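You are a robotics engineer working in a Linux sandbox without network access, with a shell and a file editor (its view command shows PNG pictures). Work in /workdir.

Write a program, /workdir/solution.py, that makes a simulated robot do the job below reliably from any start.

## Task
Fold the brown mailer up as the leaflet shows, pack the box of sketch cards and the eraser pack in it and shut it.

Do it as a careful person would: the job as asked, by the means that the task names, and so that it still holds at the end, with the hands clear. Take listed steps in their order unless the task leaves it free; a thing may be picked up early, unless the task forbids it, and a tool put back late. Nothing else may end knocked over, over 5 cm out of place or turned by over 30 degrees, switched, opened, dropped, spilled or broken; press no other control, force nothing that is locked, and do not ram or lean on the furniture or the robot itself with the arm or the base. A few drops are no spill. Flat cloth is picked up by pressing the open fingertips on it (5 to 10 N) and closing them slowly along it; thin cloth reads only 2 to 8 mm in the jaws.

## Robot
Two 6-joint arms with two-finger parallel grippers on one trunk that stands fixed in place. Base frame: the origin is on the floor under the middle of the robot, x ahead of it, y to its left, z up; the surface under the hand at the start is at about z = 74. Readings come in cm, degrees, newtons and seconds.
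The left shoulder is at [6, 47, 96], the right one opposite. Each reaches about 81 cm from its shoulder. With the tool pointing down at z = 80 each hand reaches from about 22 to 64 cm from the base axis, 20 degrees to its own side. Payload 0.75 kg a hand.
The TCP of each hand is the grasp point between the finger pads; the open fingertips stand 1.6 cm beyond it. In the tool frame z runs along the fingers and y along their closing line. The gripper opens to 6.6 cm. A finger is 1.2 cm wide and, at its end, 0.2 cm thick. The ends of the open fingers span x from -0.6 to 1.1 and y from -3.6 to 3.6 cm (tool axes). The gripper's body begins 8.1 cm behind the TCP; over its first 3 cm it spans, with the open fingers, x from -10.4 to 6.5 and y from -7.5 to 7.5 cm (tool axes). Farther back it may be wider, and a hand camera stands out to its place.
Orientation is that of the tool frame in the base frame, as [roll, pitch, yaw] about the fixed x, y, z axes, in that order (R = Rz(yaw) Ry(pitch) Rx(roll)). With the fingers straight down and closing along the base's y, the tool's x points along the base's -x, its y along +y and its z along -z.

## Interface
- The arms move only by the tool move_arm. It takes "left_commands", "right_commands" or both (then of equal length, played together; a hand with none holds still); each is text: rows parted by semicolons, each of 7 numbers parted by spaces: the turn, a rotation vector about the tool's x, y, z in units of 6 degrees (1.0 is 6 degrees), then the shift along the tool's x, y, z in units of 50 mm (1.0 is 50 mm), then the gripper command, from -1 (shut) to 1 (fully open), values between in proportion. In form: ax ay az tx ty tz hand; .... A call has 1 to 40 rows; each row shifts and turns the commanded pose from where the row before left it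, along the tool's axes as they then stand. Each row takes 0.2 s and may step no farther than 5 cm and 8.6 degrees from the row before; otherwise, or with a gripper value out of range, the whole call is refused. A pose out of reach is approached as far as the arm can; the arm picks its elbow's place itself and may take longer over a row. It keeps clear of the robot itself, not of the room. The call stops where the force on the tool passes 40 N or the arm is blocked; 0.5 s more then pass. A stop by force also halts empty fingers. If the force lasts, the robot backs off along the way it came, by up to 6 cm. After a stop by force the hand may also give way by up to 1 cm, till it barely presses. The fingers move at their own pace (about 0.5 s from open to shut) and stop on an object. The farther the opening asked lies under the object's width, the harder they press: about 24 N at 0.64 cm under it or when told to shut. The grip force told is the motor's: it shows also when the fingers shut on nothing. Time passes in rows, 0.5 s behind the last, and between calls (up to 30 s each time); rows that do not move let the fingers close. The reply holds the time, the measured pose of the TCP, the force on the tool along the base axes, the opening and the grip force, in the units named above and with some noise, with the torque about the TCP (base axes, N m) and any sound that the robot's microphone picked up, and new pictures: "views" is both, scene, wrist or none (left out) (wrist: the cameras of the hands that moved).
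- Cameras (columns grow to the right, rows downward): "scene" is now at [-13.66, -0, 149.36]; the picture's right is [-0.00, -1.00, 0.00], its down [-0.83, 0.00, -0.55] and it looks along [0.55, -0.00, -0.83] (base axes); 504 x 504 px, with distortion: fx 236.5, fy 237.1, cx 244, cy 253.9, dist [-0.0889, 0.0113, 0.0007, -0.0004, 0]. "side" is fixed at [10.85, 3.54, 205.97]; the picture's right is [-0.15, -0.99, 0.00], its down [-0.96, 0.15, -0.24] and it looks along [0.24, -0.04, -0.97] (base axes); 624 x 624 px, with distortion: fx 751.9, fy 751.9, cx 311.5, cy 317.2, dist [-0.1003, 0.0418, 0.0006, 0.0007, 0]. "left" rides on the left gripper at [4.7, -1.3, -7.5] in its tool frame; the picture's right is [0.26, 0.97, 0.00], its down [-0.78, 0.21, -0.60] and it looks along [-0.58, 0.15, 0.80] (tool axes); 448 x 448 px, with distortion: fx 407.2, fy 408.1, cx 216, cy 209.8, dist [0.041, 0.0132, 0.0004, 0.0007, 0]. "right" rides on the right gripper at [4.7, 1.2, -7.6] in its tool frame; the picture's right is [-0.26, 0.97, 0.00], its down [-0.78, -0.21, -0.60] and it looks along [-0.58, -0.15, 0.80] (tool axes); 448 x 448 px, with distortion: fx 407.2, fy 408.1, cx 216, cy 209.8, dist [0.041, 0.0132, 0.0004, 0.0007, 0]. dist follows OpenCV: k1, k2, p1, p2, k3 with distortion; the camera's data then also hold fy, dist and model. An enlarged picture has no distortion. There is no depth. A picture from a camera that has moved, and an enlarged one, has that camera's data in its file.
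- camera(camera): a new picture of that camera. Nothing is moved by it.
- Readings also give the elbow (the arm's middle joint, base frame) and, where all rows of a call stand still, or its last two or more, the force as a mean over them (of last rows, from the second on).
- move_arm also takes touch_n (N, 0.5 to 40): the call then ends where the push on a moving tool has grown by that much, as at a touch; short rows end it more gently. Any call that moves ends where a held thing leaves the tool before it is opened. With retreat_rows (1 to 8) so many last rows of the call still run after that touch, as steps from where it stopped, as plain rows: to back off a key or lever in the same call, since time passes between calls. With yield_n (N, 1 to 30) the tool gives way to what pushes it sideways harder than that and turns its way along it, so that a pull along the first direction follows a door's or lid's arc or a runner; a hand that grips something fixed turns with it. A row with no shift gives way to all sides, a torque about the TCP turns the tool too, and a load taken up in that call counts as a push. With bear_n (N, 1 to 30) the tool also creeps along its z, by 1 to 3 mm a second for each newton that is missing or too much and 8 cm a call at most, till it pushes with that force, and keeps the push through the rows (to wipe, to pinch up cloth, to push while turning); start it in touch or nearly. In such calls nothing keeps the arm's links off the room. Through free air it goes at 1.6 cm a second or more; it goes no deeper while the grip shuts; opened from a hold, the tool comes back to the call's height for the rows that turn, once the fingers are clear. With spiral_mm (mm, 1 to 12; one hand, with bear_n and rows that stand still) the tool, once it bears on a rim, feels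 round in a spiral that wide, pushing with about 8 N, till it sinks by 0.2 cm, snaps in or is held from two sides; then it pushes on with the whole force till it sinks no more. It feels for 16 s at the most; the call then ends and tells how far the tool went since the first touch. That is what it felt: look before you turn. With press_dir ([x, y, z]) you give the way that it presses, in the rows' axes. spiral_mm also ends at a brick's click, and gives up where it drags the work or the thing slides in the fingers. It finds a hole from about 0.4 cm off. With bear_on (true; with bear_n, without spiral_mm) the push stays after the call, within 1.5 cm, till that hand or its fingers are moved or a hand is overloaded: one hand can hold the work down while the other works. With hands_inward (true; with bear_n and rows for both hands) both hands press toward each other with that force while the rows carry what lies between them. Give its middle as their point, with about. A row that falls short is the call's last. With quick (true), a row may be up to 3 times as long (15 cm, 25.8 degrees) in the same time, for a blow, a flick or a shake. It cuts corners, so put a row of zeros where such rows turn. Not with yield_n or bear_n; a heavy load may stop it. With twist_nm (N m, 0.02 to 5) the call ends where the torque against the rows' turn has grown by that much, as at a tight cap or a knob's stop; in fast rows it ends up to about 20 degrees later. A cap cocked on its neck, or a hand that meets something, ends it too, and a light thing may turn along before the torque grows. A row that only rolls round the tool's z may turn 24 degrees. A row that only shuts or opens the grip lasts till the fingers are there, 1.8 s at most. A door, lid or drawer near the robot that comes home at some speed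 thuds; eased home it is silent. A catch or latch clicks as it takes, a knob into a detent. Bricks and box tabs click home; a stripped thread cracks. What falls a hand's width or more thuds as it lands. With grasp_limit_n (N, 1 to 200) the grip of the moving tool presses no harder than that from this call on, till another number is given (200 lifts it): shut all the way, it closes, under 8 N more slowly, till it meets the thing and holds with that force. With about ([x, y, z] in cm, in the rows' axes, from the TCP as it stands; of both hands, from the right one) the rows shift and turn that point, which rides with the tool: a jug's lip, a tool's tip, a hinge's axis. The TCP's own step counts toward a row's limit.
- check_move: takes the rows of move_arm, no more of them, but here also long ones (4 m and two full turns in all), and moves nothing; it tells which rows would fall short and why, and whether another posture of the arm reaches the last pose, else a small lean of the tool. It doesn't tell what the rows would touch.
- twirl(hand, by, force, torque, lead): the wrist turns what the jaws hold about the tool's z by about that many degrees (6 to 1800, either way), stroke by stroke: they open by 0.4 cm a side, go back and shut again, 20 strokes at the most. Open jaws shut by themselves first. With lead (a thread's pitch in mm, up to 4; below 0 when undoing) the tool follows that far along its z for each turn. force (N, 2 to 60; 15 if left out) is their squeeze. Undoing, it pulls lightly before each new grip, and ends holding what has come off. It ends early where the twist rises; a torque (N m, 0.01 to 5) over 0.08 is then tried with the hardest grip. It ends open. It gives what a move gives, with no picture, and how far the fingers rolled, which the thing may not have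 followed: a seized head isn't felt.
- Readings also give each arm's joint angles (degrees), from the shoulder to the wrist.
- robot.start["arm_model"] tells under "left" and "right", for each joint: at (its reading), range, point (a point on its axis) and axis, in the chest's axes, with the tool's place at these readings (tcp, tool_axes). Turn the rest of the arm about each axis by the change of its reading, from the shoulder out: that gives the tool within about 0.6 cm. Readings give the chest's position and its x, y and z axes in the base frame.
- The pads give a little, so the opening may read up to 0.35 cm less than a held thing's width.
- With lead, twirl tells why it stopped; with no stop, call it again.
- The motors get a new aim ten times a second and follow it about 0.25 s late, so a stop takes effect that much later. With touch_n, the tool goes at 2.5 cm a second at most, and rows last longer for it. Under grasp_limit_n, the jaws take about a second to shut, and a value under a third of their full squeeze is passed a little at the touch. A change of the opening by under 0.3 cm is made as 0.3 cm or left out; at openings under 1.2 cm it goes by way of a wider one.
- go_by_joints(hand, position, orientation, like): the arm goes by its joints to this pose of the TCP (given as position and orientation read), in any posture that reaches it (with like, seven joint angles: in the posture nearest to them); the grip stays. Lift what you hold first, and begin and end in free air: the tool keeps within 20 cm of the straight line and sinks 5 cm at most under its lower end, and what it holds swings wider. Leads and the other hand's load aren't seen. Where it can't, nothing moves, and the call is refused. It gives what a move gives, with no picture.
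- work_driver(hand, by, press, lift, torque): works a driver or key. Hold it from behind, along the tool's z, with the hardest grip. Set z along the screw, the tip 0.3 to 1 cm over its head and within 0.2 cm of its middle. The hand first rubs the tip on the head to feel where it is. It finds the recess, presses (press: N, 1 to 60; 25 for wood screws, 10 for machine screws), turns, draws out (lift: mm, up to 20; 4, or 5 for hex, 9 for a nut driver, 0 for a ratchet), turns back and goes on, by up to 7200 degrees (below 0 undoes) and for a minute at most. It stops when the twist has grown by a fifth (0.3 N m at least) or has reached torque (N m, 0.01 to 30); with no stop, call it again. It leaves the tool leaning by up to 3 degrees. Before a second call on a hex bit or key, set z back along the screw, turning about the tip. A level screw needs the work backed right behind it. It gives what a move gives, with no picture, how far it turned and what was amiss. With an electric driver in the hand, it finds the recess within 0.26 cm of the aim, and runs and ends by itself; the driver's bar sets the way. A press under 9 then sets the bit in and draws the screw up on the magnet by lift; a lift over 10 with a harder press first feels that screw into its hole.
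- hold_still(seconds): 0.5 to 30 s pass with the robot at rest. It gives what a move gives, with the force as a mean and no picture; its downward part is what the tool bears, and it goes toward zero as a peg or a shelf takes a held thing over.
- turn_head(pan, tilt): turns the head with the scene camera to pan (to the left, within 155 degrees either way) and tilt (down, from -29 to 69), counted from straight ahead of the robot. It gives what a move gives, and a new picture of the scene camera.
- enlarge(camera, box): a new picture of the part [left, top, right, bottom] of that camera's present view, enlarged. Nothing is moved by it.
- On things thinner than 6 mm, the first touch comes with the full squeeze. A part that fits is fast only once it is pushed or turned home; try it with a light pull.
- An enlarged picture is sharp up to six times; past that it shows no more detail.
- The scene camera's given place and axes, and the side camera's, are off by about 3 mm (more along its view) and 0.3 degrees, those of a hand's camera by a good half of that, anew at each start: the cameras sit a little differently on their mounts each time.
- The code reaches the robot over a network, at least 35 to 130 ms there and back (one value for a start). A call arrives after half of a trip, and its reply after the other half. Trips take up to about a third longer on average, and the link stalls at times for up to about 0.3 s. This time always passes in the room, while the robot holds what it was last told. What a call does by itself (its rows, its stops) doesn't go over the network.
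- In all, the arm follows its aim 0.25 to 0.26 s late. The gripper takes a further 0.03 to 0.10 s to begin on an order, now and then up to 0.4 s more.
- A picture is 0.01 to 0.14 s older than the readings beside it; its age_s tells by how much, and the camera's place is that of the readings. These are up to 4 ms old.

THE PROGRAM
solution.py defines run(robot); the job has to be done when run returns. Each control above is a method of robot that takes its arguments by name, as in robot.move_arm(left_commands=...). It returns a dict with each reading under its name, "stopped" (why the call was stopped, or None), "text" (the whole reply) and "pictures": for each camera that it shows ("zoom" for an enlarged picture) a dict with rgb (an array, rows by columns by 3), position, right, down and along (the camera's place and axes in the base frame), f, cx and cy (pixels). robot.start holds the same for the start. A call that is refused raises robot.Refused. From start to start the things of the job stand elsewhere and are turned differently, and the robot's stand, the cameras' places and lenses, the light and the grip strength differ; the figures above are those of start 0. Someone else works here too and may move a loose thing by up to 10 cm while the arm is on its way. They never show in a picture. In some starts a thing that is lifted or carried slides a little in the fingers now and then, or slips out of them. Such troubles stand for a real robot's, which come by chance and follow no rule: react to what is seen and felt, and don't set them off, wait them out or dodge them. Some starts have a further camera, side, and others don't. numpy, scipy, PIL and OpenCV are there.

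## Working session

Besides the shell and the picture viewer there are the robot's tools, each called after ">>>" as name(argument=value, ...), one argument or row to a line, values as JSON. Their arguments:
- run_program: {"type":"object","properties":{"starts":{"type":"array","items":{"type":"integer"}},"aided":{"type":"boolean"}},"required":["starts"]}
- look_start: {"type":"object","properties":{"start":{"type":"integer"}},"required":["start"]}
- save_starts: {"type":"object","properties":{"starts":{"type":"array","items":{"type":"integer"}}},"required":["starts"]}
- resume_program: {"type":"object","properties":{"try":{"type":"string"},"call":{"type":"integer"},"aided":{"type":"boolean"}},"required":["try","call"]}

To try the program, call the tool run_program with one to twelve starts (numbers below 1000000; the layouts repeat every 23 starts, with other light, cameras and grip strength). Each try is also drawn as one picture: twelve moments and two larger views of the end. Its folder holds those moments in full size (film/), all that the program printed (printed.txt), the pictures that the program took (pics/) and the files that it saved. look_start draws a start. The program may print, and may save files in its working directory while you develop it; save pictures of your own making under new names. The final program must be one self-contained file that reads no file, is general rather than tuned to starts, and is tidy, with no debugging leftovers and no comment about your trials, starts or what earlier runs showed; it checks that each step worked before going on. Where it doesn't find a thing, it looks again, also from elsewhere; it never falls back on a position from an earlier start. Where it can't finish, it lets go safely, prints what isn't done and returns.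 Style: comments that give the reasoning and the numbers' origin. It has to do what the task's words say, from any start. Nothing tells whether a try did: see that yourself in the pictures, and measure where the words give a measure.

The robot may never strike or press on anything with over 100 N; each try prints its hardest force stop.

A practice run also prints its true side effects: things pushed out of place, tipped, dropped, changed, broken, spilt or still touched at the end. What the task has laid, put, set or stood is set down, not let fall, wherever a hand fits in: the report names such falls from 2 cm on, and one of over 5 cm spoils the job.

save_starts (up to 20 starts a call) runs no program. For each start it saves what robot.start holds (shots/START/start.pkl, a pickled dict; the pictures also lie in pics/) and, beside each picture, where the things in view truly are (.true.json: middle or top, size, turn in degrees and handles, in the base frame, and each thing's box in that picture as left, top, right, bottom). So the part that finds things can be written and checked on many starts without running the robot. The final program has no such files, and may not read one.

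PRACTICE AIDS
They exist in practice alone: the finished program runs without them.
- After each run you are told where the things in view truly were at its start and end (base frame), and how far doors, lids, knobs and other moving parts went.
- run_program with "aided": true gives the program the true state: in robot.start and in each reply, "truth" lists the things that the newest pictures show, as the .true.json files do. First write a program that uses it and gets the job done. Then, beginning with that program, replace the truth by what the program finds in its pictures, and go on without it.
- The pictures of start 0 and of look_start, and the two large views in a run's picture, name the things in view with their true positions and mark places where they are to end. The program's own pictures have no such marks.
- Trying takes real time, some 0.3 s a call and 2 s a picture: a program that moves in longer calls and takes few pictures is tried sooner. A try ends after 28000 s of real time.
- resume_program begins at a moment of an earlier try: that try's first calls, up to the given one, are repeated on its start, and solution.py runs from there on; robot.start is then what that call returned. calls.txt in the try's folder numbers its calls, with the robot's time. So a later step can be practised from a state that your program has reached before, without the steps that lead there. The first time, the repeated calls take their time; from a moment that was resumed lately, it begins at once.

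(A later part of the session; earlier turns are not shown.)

```bash
cd /workdir && ls src dev && wc -l src/*.py dev/*.py && cat src/a_*.py src/b_model.py
```

```text
dev:
an1.py
an2.py
an3.py
an4.py
an5.py
cal.pkl
dry.py
exp_lid.py
exp_pack.py
exp_shut.py
fake.py
flatfit.py
harness.py
lib0.py
lib1.py
log.sh
mk.sh
model.py
mont.py
plan.py
rect.py

src:
a_geom.py
b_model.py
c_arm.py
d_vision.py
e_setup.py
f_sight.py
g_fold.py
h_pack.py
i_lid.py
j_job.py
    86 src/a_geom.py
    79 src/b_model.py
   238 src/c_arm.py
   170 src/d_vision.py
   165 src/e_setup.py
    19 src/f_sight.py
   271 src/g_fold.py
   138 src/h_pack.py
   116 src/i_lid.py
   131 src/j_job.py
    18 dev/an1.py
    13 dev/an2.py
    19 dev/an3.py
    18 dev/an4.py
    19 dev/an5.py
    72 dev/dry.py
    38 dev/exp_lid.py
    24 dev/exp_pack.py
    38 dev/exp_shut.py
   104 dev/fake.py
    56 dev/flatfit.py
    87 dev/harness.py
    26 dev/lib0.py
    73 dev/lib1.py
    59 dev/model.py
    21 dev/mont.py
    89 dev/plan.py
    21 dev/rect.py
  2208 total
import contextlib
import re
from functools import partial

import cv2
import numpy as np
from scipy.optimize import least_squares
from scipy.spatial.transform import Rotation

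LEFT, RIGHT = 1, -1                     # a side is the sign of y (or v) on it
SIDES = (LEFT, RIGHT)
NAME = {LEFT: "left", RIGHT: "right"}
X, Y, Z = np.eye(3)


class Trouble(Exception):
    """A step did not work; the text says what is not done."""


# ---------------------------------------------------------------------------
# Geometry (cm and degrees; poses are 4 x 4 matrices)
# ---------------------------------------------------------------------------

def sin(a):
    return np.sin(np.radians(a))


def cos(a):
    return np.cos(np.radians(a))


def norm(v):
    return float(np.linalg.norm(v))


def unit(v):
    return np.asarray(v, float) / norm(v)


def turn(axis, degrees):
    return cv2.Rodrigues(unit(axis) * np.radians(degrees))[0]


def turn_vector(R):
    """The rotation vector of R, in degrees."""
    return np.degrees(Rotation.from_matrix(R).as_rotvec())


def pose(p, R=np.eye(3)):
    T = np.eye(4)
    T[:3, :3], T[:3, 3] = R, p
    return T


def inv(T):
    return pose(-T[:3, :3].T @ T[:3, 3], T[:3, :3].T)


def apply(T, points):
    return np.asarray(points, float) @ T[:3, :3].T + T[:3, 3]


def about(point, R):
    """The motion that turns by R about a point."""
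    return pose(point - R @ np.asarray(point, float), R)


def nudge(x, centre=np.zeros(3)):
    """A shift x[:3] with a turn by the rotation vector x[3:6] about centre."""
    R = cv2.Rodrigues(np.radians(np.asarray(x[3:6], float)))[0]
    return pose(x[:3] + centre - R @ centre, R)


def flat_pose(x, y, z, yaw):
    return pose([x, y, z], turn(Z, yaw))


def yaw_of(T):
    return float(np.degrees(np.arctan2(T[1, 0], T[0, 0])))


def between(A, B, f):
    R = cv2.Rodrigues(np.radians(turn_vector(A[:3, :3].T @ B[:3, :3])) * f)[0]
    return pose(A[:3, 3] + (B[:3, 3] - A[:3, 3]) * f, A[:3, :3] @ R)


# ---------------------------------------------------------------------------
# The mailer. Its frame lies on the table under the middle of the floor:
# u from the front wall to the lid, v to the left, w up. The outline was
# measured in an enlarged picture of the flat blank, to about 0.3 mm.
# ---------------------------------------------------------------------------

CARD = 0.25             # thickness of the board
HALF_U = 5.9            # middle of the floor to the front and back creases
HALF_V = 9.3            # middle of the floor to the side creases
WALL = 5.3              # height of the walls
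EAR_V = 9.0             # the ears' creases
LID = 11.45             # lid, from its hinge to the crease of the tuck flap
WING_V = 8.27           # the lid wings' creases


class Panel:
    def __init__(self, parent, hinge, axis, outline):
        self.parent = parent
        self.hinge = np.array([*hinge, CARD / 2])
        self.axis = np.array(axis, float)       # positive angles fold the panel in
        self.outline = np.array(outline, float)


def make_panels():
    """Panels by name, each after its parent; those of one side as (name, side)."""
    def both_v(half):
        return half + [(u, -v) for u, v in half[::-1]]

    def both_u(half):
        return half + [(-u, v) for u, v in half[::-1]]

    panels = {
        "floor": Panel(None, (0, 0), Z, both_v([(-HALF_U, HALF_V), (HALF_U, HALF_V)])),
        "front": Panel("floor", (-HALF_U, 0), Y, both_v(
            [(-5.9, 9.0), (-11.2, 9.0), (-11.2, 1.1), (-10.65, 0.95), (-10.25, 0.55), (-10.1, 0.01)])),
        "back": Panel("floor", (HALF_U, 0), -Y, both_v([(5.9, 9.0), (11.2, 9.0)])),
        "lid": Panel("back", (11.2, 0), -Y, both_v([(11.2, 8.27), (22.65, 8.27)])),
        "tuck": Panel("lid", (22.65, 0), -Y, both_v(
            [(22.65, 7.73), (25.14, 7.73), (25.95, 7.56), (26.67, 7.1), (27.15, 6.4), (27.33, 5.52)])),
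    }
    ear = [(6.2, 9.0), (6.2, 14.02), (6.57, 14.42), (9.4, 14.42), (10.8, 11.97), (11.0, 9.0)]
    for s in SIDES:
        for name, parent, crease, outline in (
                ("outer", "floor", HALF_V, both_u([(5.9, 9.3), (6.06, 9.9), (6.06, 14.65)])),
                ("rim", ("outer", s), 14.65, both_u([(5.62, 14.65), (5.62, 15.3)])),
                ("inner", ("rim", s), 15.3, both_u(
                    [(5.62, 15.3), (5.33, 20.35), (4.3, 20.35), (4.05, 20.66), (2.15, 20.66), (1.9, 20.35)])),
                ("front ear", "front", EAR_V, [(-u, v) for u, v in ear]),
                ("back ear", "back", EAR_V, ear),
                ("wing", "lid", WING_V,
                 [(11.45, 8.27), (11.58, 8.9), (11.97, 9.62), (12.64, 10.36), (13.7, 11.18), (14.9, 11.9),
                  (16.3, 12.56), (20.43, 12.56), (22.0, 8.27)])):
            panels[name, s] = Panel(parent, (0, s * crease), s * X, np.array(outline) * [1, s])
    return panels


PANELS = make_panels()
SLOTS = [np.array([(1.87, 8.43), (4.3, 8.43), (4.3, 8.89), (1.87, 8.89)]) * [a, b]
         for a in (1, -1) for b in (1, -1)]


def panel_frames(angles):
    """For each panel, the motion from where it lies in the flat blank to where it is folded."""
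    frames = {}
    for name, panel in PANELS.items():
        frames[name] = np.eye(4) if panel.parent is None else \
            frames[panel.parent] @ about(panel.hinge, turn(panel.axis, angles.get(name, 0.0)))
    return frames


def folded(name, angles, u, v, above=0.0):
    """Where a point of a panel lies when folded; above counts from the middle of the board."""
    return apply(panel_frames(angles)[name], [u, v, CARD / 2 + above])


def lift(outline, w):
    return np.c_[outline, np.full(len(outline), w)]
```

```bash
cd /workdir && cat src/c_arm.py
```

```text
# ---------------------------------------------------------------------------
# The arms
# ---------------------------------------------------------------------------

TIP = pose([0.25, 0.0, 1.55])   # the middle of the fingertips, in the tool frame
OPEN = 6.6
DOWN = np.diag([-1.0, 1.0, -1.0])
# Measured on the arms: friction leaves each joint so many degrees behind its aim,
# the arm's weight puts it off by so many more, and it gives one radian to so many N m.
JOINT_LAG = np.array([0.28, 0.66, 0.45, 0.13, 0.12, 0.35])
JOINT_SAG = np.array([0.0, -0.6, 0.1, 0.0, -0.3, 0.0])
JOINT_STIFFNESS = np.array([65, 230, 220, 20, 95, 8])


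def aim(side, out=0.0, back=0.0, spin=0.0):
    """A hand's orientation, mirrored for the right hand.

    From fingers down and closing along v, the hand spins about the vertical
    (at -90 the fingers close along u and the hand camera looks inward). Then
    the wrist leans back (to +u) and out (to the hand's own side).
    """
    return turn(X, -side * out) @ turn(Y, back) @ turn(Z, side * spin) @ DOWN


def mirrored(side, T):
    """The pose for either hand that matches the left hand's pose T."""
    return np.diag([1, side, 1, 1]) @ T @ np.diag([1, side, 1, 1])


def shifted(T, by):
    return pose(by) @ T


class Hand:
    """One arm. Its poses are those of the fingertips' middle, where they truly are."""

    def __init__(self, side, start):
        self.side, self.name = side, NAME[side]
        model = start["arm_model"][self.name]
        chest = pose(start["chest position"], np.array(start["chest axes"]).T)
        self.real = [k for k, axis in enumerate(model["axis"]) if norm(axis) > 0.5]
        self.at = np.array(model["at"])[self.real]
        self.limits = np.array(model["range"])[self.real]
        self.points = apply(chest, model["point"])[self.real]
        self.axes = np.array([unit(model["axis"][k]) for k in self.real]) @ chest[:3, :3].T
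        tool = Rotation.from_matrix(np.array(model["tool_axes"]).T).as_matrix()
        self.home = chest @ pose(model["tcp"], tool) @ TIP
        self.offsets = np.zeros(6)      # true joint angles minus their readings
        self.mount = np.eye(4)          # the hand camera's true pose in the frame of its given one
        self.opening = start[self.name + "_opening"]
        self.sag = JOINT_SAG.copy()
        self.read(start)
        self.adopt(self.forward(self.q_read + self.sag))

    def forward(self, q, jacobian=False):
        T, axes, points = np.eye(4), [], []
        for axis, point, angle in zip(self.axes, self.points, q - self.at):
            axes.append(T[:3, :3] @ axis)
            points.append(apply(T, point))
            T = T @ about(point, turn(axis, angle))
        T = T @ self.home
        if not jacobian:
            return T
        return T, np.vstack([np.cross(axes, T[:3, 3] - np.array(points)).T, np.array(axes).T])

    def inverse(self, goal, q):
        """The joint angles near q that reach goal, or come closest (damped Newton steps)."""
        weight = np.array([1, 1, 1, 20, 20, 20])        # a radian counts as the hand's length
        for _ in range(60):
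            T, J = self.forward(q, True)
            miss = weight * np.r_[goal[:3, 3] - T[:3, 3], np.radians(turn_vector(goal[:3, :3] @ T[:3, :3].T))]
            if norm(miss) < 1e-3:
                break
            J = J * weight[:, None]
            step = np.linalg.solve(J.T @ J + (0.02 + norm(miss)) * np.eye(6), J.T @ miss)
            q = q + np.degrees(step) * min(1.0, 0.3 / np.abs(step).max())
        return q

    def posture(self, goal):
        """The joint angles for goal that lie within the joints' ranges, with the wrist bent down."""
        q = self.q_goal + self.offsets
        for f in (0.25, 0.5, 0.75, 1):
            q = self.inverse(between(self.goal, goal, f), q)
        if q[4] < 0:
            q = q * [1, 1, 1, 1, -1, 1] + [0, 0, 0, 180, 0, 180]
        return self.inverse(goal, (q + 180) % 360 - 180)

    def swing(self, goal):
        """Waypoints to goal, on a straight line, that turn the hand the way round that its joints allow."""
        start, first, last = self.goal, self.q_goal + self.offsets, self.posture(goal)
        count = int(np.abs(last - first).max() / 25) + 1
        return [pose(between(start, goal, f)[:3, 3], self.forward(first + (last - first) * f)[:3, :3])
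                for f in (np.arange(count) + 1) / count]

    def read(self, reply):
        R = Rotation.from_euler("xyz", reply[self.name + "_orientation"], degrees=True).as_matrix()
        self.reading = pose(reply[self.name + "_position"], R) @ TIP
        # The pose is given more finely than the joint angles.
        self.q_read = self.inverse(self.reading, np.array(reply[self.name + "_joint angles"])[self.real])
        self.width = reply[self.name + "_opening"]
        self.force = np.array(reply[self.name + "_force"])

    def adopt(self, sent):
        """Go on from the present pose; sent is the pose that the robot takes for commanded."""
        self.sent, self.q_goal = sent, self.q_read
        self.way, self.push = np.zeros(6), np.zeros(3)

    @property
    def now(self):
        return self.forward(self.q_read + self.offsets)

    @property
    def goal(self):
        return self.forward(self.q_goal + self.offsets)

    @property
    def lag(self):
        """From where the fingertips are to where they are meant to be."""
        return self.goal[:3, 3] - self.now[:3, 3]

    def command(self, goal, opening, push):
        """The pose to ask for, so that the fingertips get to goal and push with a force there.

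        Each joint is aimed ahead by its friction, its sag and its share of the push.
        """
        q = self.inverse(goal, self.q_goal + self.offsets) - self.offsets
        self.way = np.clip(self.way + (q - self.q_goal) / 0.1, -1, 1)
        torques = push @ self.forward(q + self.offsets, True)[1][:3] / 100
        self.q_goal, self.opening, self.push = q, opening, push
        return self.forward(q + self.sag + JOINT_LAG * self.way + np.degrees(torques / JOINT_STIFFNESS))


def row(A, B, opening):
    """The row of move_arm that takes the fingertips from A to B."""
    step = TIP @ inv(A) @ B @ inv(TIP)
    return [*turn_vector(step[:3, :3]) / 6, *step[:3, 3] / 5, np.clip(2 * opening / OPEN - 1, -1, 1)]


def split(starts, aims):
    """Add aims (for each hand a pose and an opening) in between, as a row may span 5 cm and 8.6 degrees."""
    parted = []
    for ends in aims:
        rows = [row(A, *end) for A, end in zip(starts, ends)]
        parts = 1 + int(max(max(norm(r[:3]) / 1.4, norm(r[3:6]) / 0.97) for r in rows))
        parted += [[(between(A, B, (n + 1) / parts), opening) for A, (B, opening) in zip(starts, ends)]
                   for n in range(parts)]
        starts = [B for B, _ in ends]
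    return parted


def finger(T, opening, way):
    """The hand's pose that puts one finger, the one on the side of the direction way, at T."""
    return T @ pose([0, -np.sign(T[:3, 1] @ way) * opening / 2, 0])


class Arms:
    def __init__(self, robot):
        self.robot = robot
        self.hands = {s: Hand(s, robot.start) for s in SIDES}
        self.carrying = False
        self.clicks = 0

    def __getitem__(self, side):
        return self.hands[side]

    def move(self, paths, grip=None, push=None, speed=3.5, rest=0, free=False, **options):
        """Move the hands through their waypoints together, by up to speed cm a row.

        paths gives each moving side a pose or a list of them. grip gives sides the
        opening, and push the force that they are to exert, as one value or one for
        each waypoint; both last till they are changed. After a move that ends free,
        what is left of the miss is taken for sag.
        """
        def listed(value):
            return value if isinstance(value, list) else [value]

        grip, push = grip or {}, push or {}
        sides = [s for s in SIDES if s in paths or s in grip or s in push]
        tracks = {s: [[self[s].goal] + listed(paths.get(s, [])), [self[s].push] + listed(push.get(s, [])),
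                      [self[s].opening] + listed(grip.get(s, []))] for s in sides}
        rows = {s: [] for s in sides}
        for k in range(max(2, *(len(p) for s in sides for p in tracks[s])) - 1):
            ends = {s: [p[min(i, len(p) - 1)] for p in tracks[s] for i in (k, k + 1)] for s in sides}
            count = max(max(norm(B[:3, 3] - A[:3, 3]) / speed, norm(G - F) / 6, abs(b - a) / 2.5,
                            norm(turn_vector(A[:3, :3].T @ B[:3, :3])) / min(6.5, 8 * speed))
                        for A, B, F, G, a, b in ends.values())
            count = max(1, int(np.ceil(count - 1e-6)))
            for s, (A, B, F, G, a, b) in ends.items():
                rows[s] += [(between(A, B, f), a + (b - a) * f, F + (G - F) * f) for f in (np.arange(count) + 1) / count]
        reply = self.play({s: r + r[-1:] * (rest + free) for s, r in rows.items()}, options)
        for s in sides if free else ():
            self[s].sag = self[s].sag + 0.4 * np.clip(self[s].q_goal - self[s].q_read, -0.6, 0.6)
        return reply

    def play(self, stages, options):
        """Send stages (pose, opening, push) as rows, 40 to a call."""
        sides = list(stages)
        aims = [[(self[s].command(*stage[k]), stage[k][1]) for k, s in enumerate(sides)]
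                for stage in zip(*stages.values())]
        for _ in range(60):
            aims = split([self[s].sent for s in sides], aims)
            batch, commands = aims[:40], {}
            for k, s in enumerate(sides):
                starts = [self[s].sent] + [r[k][0] for r in batch]
                commands[NAME[s] + "_commands"] = "; ".join(
                    " ".join("%.5f" % n for n in row(A, *r[k])) for A, r in zip(starts, batch))
            try:
                reply = self.robot.move_arm(**commands, **options)
            except self.robot.Refused as refusal:
                for s in sides:
                    self[s].adopt(self[s].sent)
                raise Trouble("a move was refused: %s" % refusal)
            self.take(reply)
            why = reply["stopped"] or ""
            # Card that springs off a finger ends the call as a lost load does; the rows go on from there.
            sprung = re.match(r"stopped in row (\d+).*left the tool", why)
            for k, s in enumerate(sides):
                self[s].sent = self[s].reading if why else batch[-1][k][0]
            short = [text for key, text in reply.items() if key.startswith(("left hand", "right hand"))]
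            if short or why and (self.carrying or not sprung):
                for s in sides:
                    self[s].adopt(self[s].reading)
                raise Trouble("a move was cut short: %s" % (why or short[0]))
            aims = aims[int(sprung.group(1)) - 1 if sprung else 40:]
            if not aims:
                return reply
        raise Trouble("a move was stopped again and again")

    def settle(self):
        """A stop may leave the commanded poses elsewhere than noted; in free air the miss shows where."""
        for hand in self.hands.values():
            if norm(hand.lag) > 0.6:
                hand.adopt(hand.forward(hand.q_read + hand.sag))

    def take(self, reply):
        for hand in self.hands.values():
            hand.read(reply)
        self.clicks += str(reply.get("heard", "")).count("click")
```

```bash
cd /workdir && cat src/d_vision.py src/e_setup.py src/f_sight.py
```

```text
# ---------------------------------------------------------------------------
# Pictures
# ---------------------------------------------------------------------------

class View:
    """A picture with its lens and the camera's given pose."""

    def __init__(self, picture):
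        self.rgb = np.asarray(picture["rgb"])
        self.size = self.rgb.shape[0]
        self.f = np.array([picture["f"], picture.get("fy", picture["f"])], float)
        self.centre = np.array([picture["cx"], picture["cy"]], float)
        self.dist = picture.get("dist")
        axes = np.array([picture["right"], picture["down"], picture["along"]], float).T
        self.given = pose(picture["position"], Rotation.from_matrix(axes).as_matrix())
        self.pose = self.given
        smooth = cv2.GaussianBlur(self.rgb.astype(np.float32), (0, 0), 1.0)
        total = smooth.sum(2) + 12
        self.bright = total / 3
        self.warm = (smooth[..., 0] - smooth[..., 1]) / total      # brown card high, green table low

    def pixels(self, Q):
        """Where points in the camera's frame show."""
        p = Q[..., :2] / np.maximum(Q[..., 2:], 0.5)
        if self.dist is not None:
            k1, k2, p1, p2, k3 = self.dist
            x, y = p[..., 0], p[..., 1]
            r = np.minimum(x * x + y * y, 2.5)
            gain = 1 + r * (k1 + r * (k2 + r * k3))
            p = np.stack([x * gain + 2 * p1 * x * y + p2 * (r + 2 * x * x),
                          y * gain + 2 * p2 * x * y + p1 * (r + 2 * y * y)], -1)
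        return p * self.f + self.centre

    def project(self, points):
        return self.pixels(apply(inv(self.pose), points))


def sample(image, px):
    px = px.astype(np.float32)
    return cv2.remap(image, px[..., 0], px[..., 1], cv2.INTER_LINEAR,
                     borderMode=cv2.BORDER_CONSTANT, borderValue=(np.nan,) * 4)


def blank_rim():
    """Points along the flat blank's cut edges, with their outward normals."""
    scale, shift = 20, np.array([14, 22])
    mask = np.zeros((45 * scale, 45 * scale), np.uint8)
    outlines = [p.outline for p in PANELS.values()] + SLOTS
    for k, outline in enumerate(outlines):
        cv2.fillPoly(mask, [np.round((outline + shift) * scale * 16).astype(np.int32)], int(k < len(PANELS)), shift=4)

    def card(points):
        cell = np.round((points + shift) * scale).astype(int)
        return mask[cell[:, 1], cell[:, 0]] > 0

    points, normals = [], []
    for outline in outlines:
        for a, b in zip(outline, np.roll(outline, -1, 0)):
            count = int(norm(b - a) / 0.35)
            if count < 2:
                continue
            along = a + (b - a) * ((np.arange(count) + 0.5) / count)[:, None]
            for n in unit([b[1] - a[1], a[0] - b[0]]) * np.array([[1], [-1]]):
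                cut = card(along - 0.15 * n) & ~card(along + 0.15 * n) & ~card(along + 0.3 * n)
                points += list(along[cut])
                normals += [n] * int(cut.sum())
    return lift(np.array(points), CARD), lift(np.array(normals), 0)


RIM_POINTS, RIM_NORMALS = blank_rim()


def warmth_levels(view):
    """The warmth of the table and of the card, as the two clusters of the well lit pixels."""
    values = view.warm[view.bright > 0.5 * np.percentile(view.bright, 70)][::7]
    low, high = np.percentile(values, [3, 97])
    for _ in range(8):
        middle = (low + high) / 2
        low, high = np.median(values[values <= middle]), np.median(values[values > middle])
    return float(low), float(high)


def match_rim(view, C, reach, levels):
    """Seek the blank's edges within reach pixels of where the pose C (blank in camera) shows them.

    Returns the points on the blank, where they are seen, and the edge's normal there.
    """
    low, high = levels
    P = RIM_POINTS.copy()
    P[((inv(C)[:3, 3] - P) * RIM_NORMALS).sum(1) > 0, 2] = 0       # a cut face that shows ends at the table
    Q = apply(C, P)
    px = view.pixels(Q)
    along = view.pixels(apply(C, P + 0.05 * np.cross(Z, RIM_NORMALS))) - px
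    n = along[:, ::-1] * [1, -1] / (np.linalg.norm(along, axis=1)[:, None] + 1e-9)
    n *= np.sign((n * (view.pixels(apply(C, P + 0.05 * RIM_NORMALS)) - px)).sum(1))[:, None]
    shown = (Q[:, 2] > 3) & (px > 3).all(1) & (px < view.size - 3).all(1)
    P, px, n = P[shown], px[shown], n[shown]
    if not len(P):
        return P, px, n
    steps = np.arange(-reach - 2, reach + 2.1, 0.5)
    line = px[:, None] + steps[None, :, None] * n[:, None]
    warm, bright = sample(view.warm, line), sample(view.bright, line)
    middle, dark = (low + high) / 2, 0.3 * np.percentile(view.bright, 70)
    edge = (warm[:, :-8] > middle) & (warm[:, 8:] < middle) & (warm[:, :-8] - warm[:, 8:] > 0.35 * (high - low)) \
        & (np.minimum(bright[:, :-8], bright[:, 8:]) > dark)
    slope = np.nan_to_num(warm[:, 2:-6] - warm[:, 6:-2]) * edge
    peak = (slope > 0.8 * slope.max(1, keepdims=True)) \
        & (np.abs(np.arange(slope.shape[1]) - slope.argmax(1)[:, None]) < 5)
    offset = (slope * peak * steps[4:-4]).sum(1) / ((slope * peak).sum(1) + 1e-9)
    found = slope.max(1) > 0
    return P[found], (px + offset[:, None] * n)[found], n[found]


def fit_blank(view, C, slide=0):
    """The flat blank's pose in the camera's frame, from the guess C, and the edge points that fit.

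    With slide, the guess may be so many pixels off.
    """
    levels = low, high = warmth_levels(view)
    if slide:
        seen = np.clip((view.warm - (low + high) / 2) / (high - low) * 3, -1, 1) \
            * (view.bright > 0.4 * np.percentile(view.bright, 70))
        drawn = np.full((view.size + 2 * slide,) * 2, -1, np.float32)
        for panel in PANELS.values():
            Q = apply(C, lift(panel.outline, CARD))
            if Q[:, 2].min() > 2:
                cv2.fillPoly(drawn, [np.round(np.clip(view.pixels(Q), -5e3, 5e3) + slide).astype(np.int32)], 1)
        score = cv2.matchTemplate(drawn, seen.astype(np.float32), cv2.TM_CCORR)
        dy, dx = np.degrees((np.array(np.unravel_index(score.argmax(), score.shape)) - slide) / view.f[0])
        C = nudge([0, 0, 0, dy, -dx, 0]) @ C
    for reach in (25, 18, 12, 8, 5, 4, 3) if slide else (8, 5, 4, 3):
        P, px, n = match_rim(view, C, reach, levels)
        if len(P) < 30:
            return C, (P[:0], px[:0], n[:0])
        Q = apply(C, P)
        fit = least_squares(lambda x: ((view.pixels(apply(nudge(x, Q.mean(0)), Q)) - px) * n).sum(1), np.zeros(6),
                            loss="cauchy", f_scale=max(0.5, reach / 5), x_scale=[1, 1, 1, 3, 3, 3], max_nfev=20)
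        C = nudge(fit.x, Q.mean(0)) @ C
    good = np.abs(fit.fun) < 1.5
    return C, (P[good], px[good], n[good])


def from_above(view, image, z, x_range, y_range, scale):
    """An image of the view as the plane at height z looks from above (rows: x, columns: y)."""
    x, y = np.meshgrid(np.arange(*x_range, 1 / scale), np.arange(*y_range, 1 / scale), indexing="ij")
    return sample(image, view.project(np.stack([x, y, np.full_like(x, z)], -1)))


def seek_blank(view, table):
    """The flat blank's rough pose: its outline is tried at every place and turn."""
    scale, x_range, y_range, half = 2, (-10, 90), (-62, 62), 30
    low, high = warmth_levels(view)
    seen = np.clip((view.warm - (low + high) / 2) / (high - low) * 3, -1, 1) \
        * (view.bright > 0.4 * np.percentile(view.bright, 70))
    seen = np.nan_to_num(from_above(view, seen.astype(np.float32), table, x_range, y_range, scale))
    best = (-np.inf, None)
    for yaw in range(-90, 91, 3):
        drawn = np.zeros((2 * half * scale + 1,) * 2, np.float32)
        for panel in PANELS.values():
            px = (panel.outline @ turn(Z, yaw)[:2, :2].T + half)[:, ::-1] * scale
            cv2.fillPoly(drawn, [np.round(px).astype(np.int32)], 1)
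        area = drawn.sum()
        drawn = 2 * drawn - cv2.dilate(drawn, np.ones((9, 9)))
        score = cv2.matchTemplate(seen, drawn, cv2.TM_CCORR) / area
        row, column = np.unravel_index(score.argmax(), score.shape)
        if score.max() > best[0]:
            best = score.max(), flat_pose(x_range[0] + half + row / scale, y_range[0] + half + column / scale, table, yaw)
    return best[1] if best[0] > 0.6 else None


# ---------------------------------------------------------------------------
# Getting about, and calibrating on the flat blank
# ---------------------------------------------------------------------------

TABLE = 74.0


class Setup:
    def __init__(self, robot):
        self.robot = robot
        self.arms = Arms(robot)
        self.M = None                   # the mailer's pose
        self.angles = {name: 0.0 for name in PANELS if name != "floor"}     # its creases' angles
        self.head_fix = np.eye(4)       # the scene camera's true pose in the frame of its given one
        self.watched = None             # the last picture of the thing that a hand is to go for

    def place(self, side, u, v, w, R):
        """A hand pose in the mailer's frame; v counts toward the given side."""
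        return self.M @ pose([u, side * v, w], R)

    def along(self, side, u, v, w):
        """A vector in the mailer's frame; v counts toward the given side."""
        return self.M[:3, :3] @ [u, side * v, w]

    def parked(self, side):
        """Here a hand hides nothing of the work from the scene camera."""
        return pose([32, side * 27, 100], aim(side, 10, 0, -60))

    def park(self, *sides):
        self.arms.move({s: self.arms[s].swing(self.parked(s)) for s in sides or SIDES})

    def leave(self, ways, **options):
        """Go by some waypoints to the parking places, without turning the hands further."""
        self.arms.move({s: way + [pose(self.parked(s)[:3, 3], way[-1][:3, :3])] for s, way in ways.items()}, **options)

    def come(self, ways, opening):
        """Turn each hand at its parking place, then go through its waypoints, which lie in free air."""
        turns = {s: self.arms[s].swing(pose(self.parked(s)[:3, 3], ways[s][0][:3, :3])) for s in ways}
        count = max(map(len, turns.values()))
        self.arms.move({s: turns[s] + turns[s][-1:] * (count - len(turns[s])) + ways[s] for s in ways},
                       grip={s: opening for s in ways}, free=True)
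        self.expect_at(*ways)
        self.expect_unmoved()

    def expect_at(self, *sides, within=1.0):
        for s in sides:
            if norm(self.arms[s].lag) > within:
                raise Trouble("the %s hand did not get where it was meant to" % NAME[s])

    def pinch(self, *sides):
        """Shut the fingers on a panel; it reads a little thinner than it is."""
        self.arms.move({}, grip={s: 0 for s in sides}, rest=2)
        self.expect_card(*sides)

    def expect_card(self, *sides):
        if not all(0.1 < self.arms[s].width < 0.6 for s in sides):
            raise Trouble("a hand has no hold of the board")

    def hold(self, side, T, opening=0.0, force=14):
        """Hold the mailer down with the fingertips at T."""
        self.come({side: [shifted(T, 9 * Z), shifted(T, 1.2 * Z)]}, opening)
        self.arms.move({side: [T, T]}, push={side: [0 * Z, -force * Z]}, speed=0.6)
        self.expect_at(side)

    def unhold(self, side):
        T = self.arms[side].goal
        self.leave({side: [T, shifted(T, 1.2 * Z), shifted(T, 8 * Z - 3 * T[:3, 2])]}, push={side: 0 * Z})

    def withdraw(self):
        """After a mishap: stop pushing, let go, back out and park; a hand that holds the mailer down goes last."""
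        self.arms.carrying = False
        for s in sorted(SIDES, key=lambda s: norm(self.arms[s].push)):
            hand = self.arms[s]
            if norm(hand.now[:3, 3] - self.parked(s)[:3, 3]) < 3:
                continue
            T = hand.now
            out = T @ pose(-6 * Z)
            for way in ([T, T], [out], [shifted(out, max(0, 94 - out[2, 3]) * Z)]):
                with contextlib.suppress(Trouble):
                    self.arms.move({s: way}, push={s: 0 * Z}, speed=1.2, grasp_limit_n=200,
                                   grip={s: [hand.opening] * (len(way) - 1) + [min(OPEN, hand.width + 1.0 * (len(way) > 1))]})
            with contextlib.suppress(Trouble):
                self.leave({s: [hand.goal]})
        self.park()
        self.arms.settle()

    def zoom(self, point, half):
        """An enlarged scene picture that spans half cm to each side of a point."""
        Q = apply(inv(self.head.given), point)
        x, y = self.head.pixels(Q)
        d = half / Q[2] * self.head.f[0]
        x, y = np.clip([x, y], d, self.head.size - d)
        reply = self.robot.enlarge(camera="scene", box=[int(round(n)) for n in (x - d, y - d, x + d, y + d)])
        view = View(reply["pictures"]["zoom"])
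        view.pose = view.given @ self.head_fix
        return view

    def hand_view(self, side, reply=None):
        hand = self.arms[side]
        reply = reply or self.robot.camera(camera=hand.name)
        view = View(reply["pictures"][hand.name])
        view.q, view.on_hand = hand.q_read, inv(hand.reading) @ view.given
        view.pose = hand.now @ view.on_hand @ hand.mount
        return view

    def begin(self):
        self.arms.move({s: pose(np.maximum(self.arms[s].now[:3, 3], [-99, -99, 100]), self.arms[s].now[:3, :3])
                        for s in SIDES}, grip={s: OPEN for s in SIDES})
        self.park()
        self.head = View(self.robot.turn_head(pan=0, tilt=54)["pictures"]["scene"])

    def find_blank(self):
        rough = seek_blank(self.zoom([42, 0, TABLE], 42), TABLE)
        if rough is None:
            raise Trouble("the flat mailer was not found")
        view = self.zoom(apply(rough, [7, 0, 0]), 25)
        C, edges = fit_blank(view, inv(view.pose) @ rough, slide=15)
        P, px, n = edges
        fit = least_squares(lambda x: ((view.project(apply(flat_pose(x[0], x[1], TABLE, x[2]), P)) - px) * n).sum(1),
                            [rough[0, 3], rough[1, 3], yaw_of(rough)], loss="cauchy")
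        self.M = flat_pose(fit.x[0], fit.x[1], TABLE, fit.x[2])
        return view, edges

    def calibrate(self):
        scene, scene_edges = self.find_blank()
        shots = []
        middle = self.M[:3, 3]
        for s in SIDES:
            for u, v, height, out, back, spin in ((2, 9, 21, 8, -5, 25), (4, 6, 15, 32, -12, -25), (1, 5, 22, 5, 0, -55),
                                                  (0, 6, 12, 15, -22, -95), (-2, 8, 17, 20, 8, -140), (2, 9, 14, 5, 20, -100)):
                R = aim(s, out, back, spin)
                look = R @ [-0.58, 0, 0.8]
                target = middle + [u, s * v, 0]
                target[1] = s * max(s * target[1], 3)
                tip = target + look * (height + 8) / look[2] - R @ [4.7, 0, -9.1]
                tip[0] = np.clip(tip[0], 26, 44)
                tip[1] = s * np.clip(s * tip[1], 0, 20)
                view = self.hand_view(s, self.arms.move({s: pose(tip, R)}, free=True, views="wrist"))
                C, edges = fit_blank(view, inv(view.pose) @ self.M, slide=70)
                if len(edges[0]) > 80:
                    shots.append((s, view, edges))
            self.park(s)

        def misses(x):
            M = flat_pose(*x[:2], TABLE, x[2])
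            out = []
            for s, view, (P, px, n) in shots + [(0, scene, scene_edges)]:
                if s:
                    k = 9 if s == LEFT else 21
                    camera = self.arms[s].forward(view.q + x[k:k + 6]) @ view.on_hand @ nudge(x[k + 6:k + 12])
                else:
                    camera = view.given @ nudge(x[3:9])
                out.append(((view.pixels(apply(inv(camera) @ M, P[::2])) - px[::2]) * n[::2]).sum(1) * 0.3)
            spread = np.r_[.3, .3, .6, .3, .3, .3, np.tile([1, .3, .3, 3, 3, 3, .15, .15, .4, .2, .2, .2], 2)]
            return np.concatenate(out + [x[3:] / spread])

        x = np.r_[self.M[:2, 3], yaw_of(self.M), np.zeros(30)]
        x = least_squares(misses, x, max_nfev=12).x
        fit = least_squares(misses, x, loss="soft_l1", max_nfev=12)
        x = fit.x
        self.M, self.head_fix = flat_pose(*x[:2], TABLE, x[2]), nudge(x[3:9])
        for s, k in ((LEFT, 9), (RIGHT, 21)):
            self.arms[s].offsets, self.arms[s].mount = x[k:k + 6], nudge(x[k + 6:k + 12])


class Item:
    def __init__(self, name, size, side, waits, goes):
        self.name, self.size, self.side = name, np.array(size), side
        self.waits, self.goes = waits, goes
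        self.pose = None

    def corners(self):
        return np.array([(a, b, c) for a in (-0.5, 0.5) for b in (-0.5, 0.5) for c in (0, 1)]) * self.size


ITEMS = (Item("the box of sketch cards", (9.2, 5.6, 1.8), RIGHT, (50, -38, -25), (0.35, -2.4)),
         Item("the eraser pack", (5.6, 4.0, 1.8), LEFT, (27.5, 31, 0), (0.35, 3.4)))


class Sight(Setup):
    def expect_unmoved(self):
        pass
```

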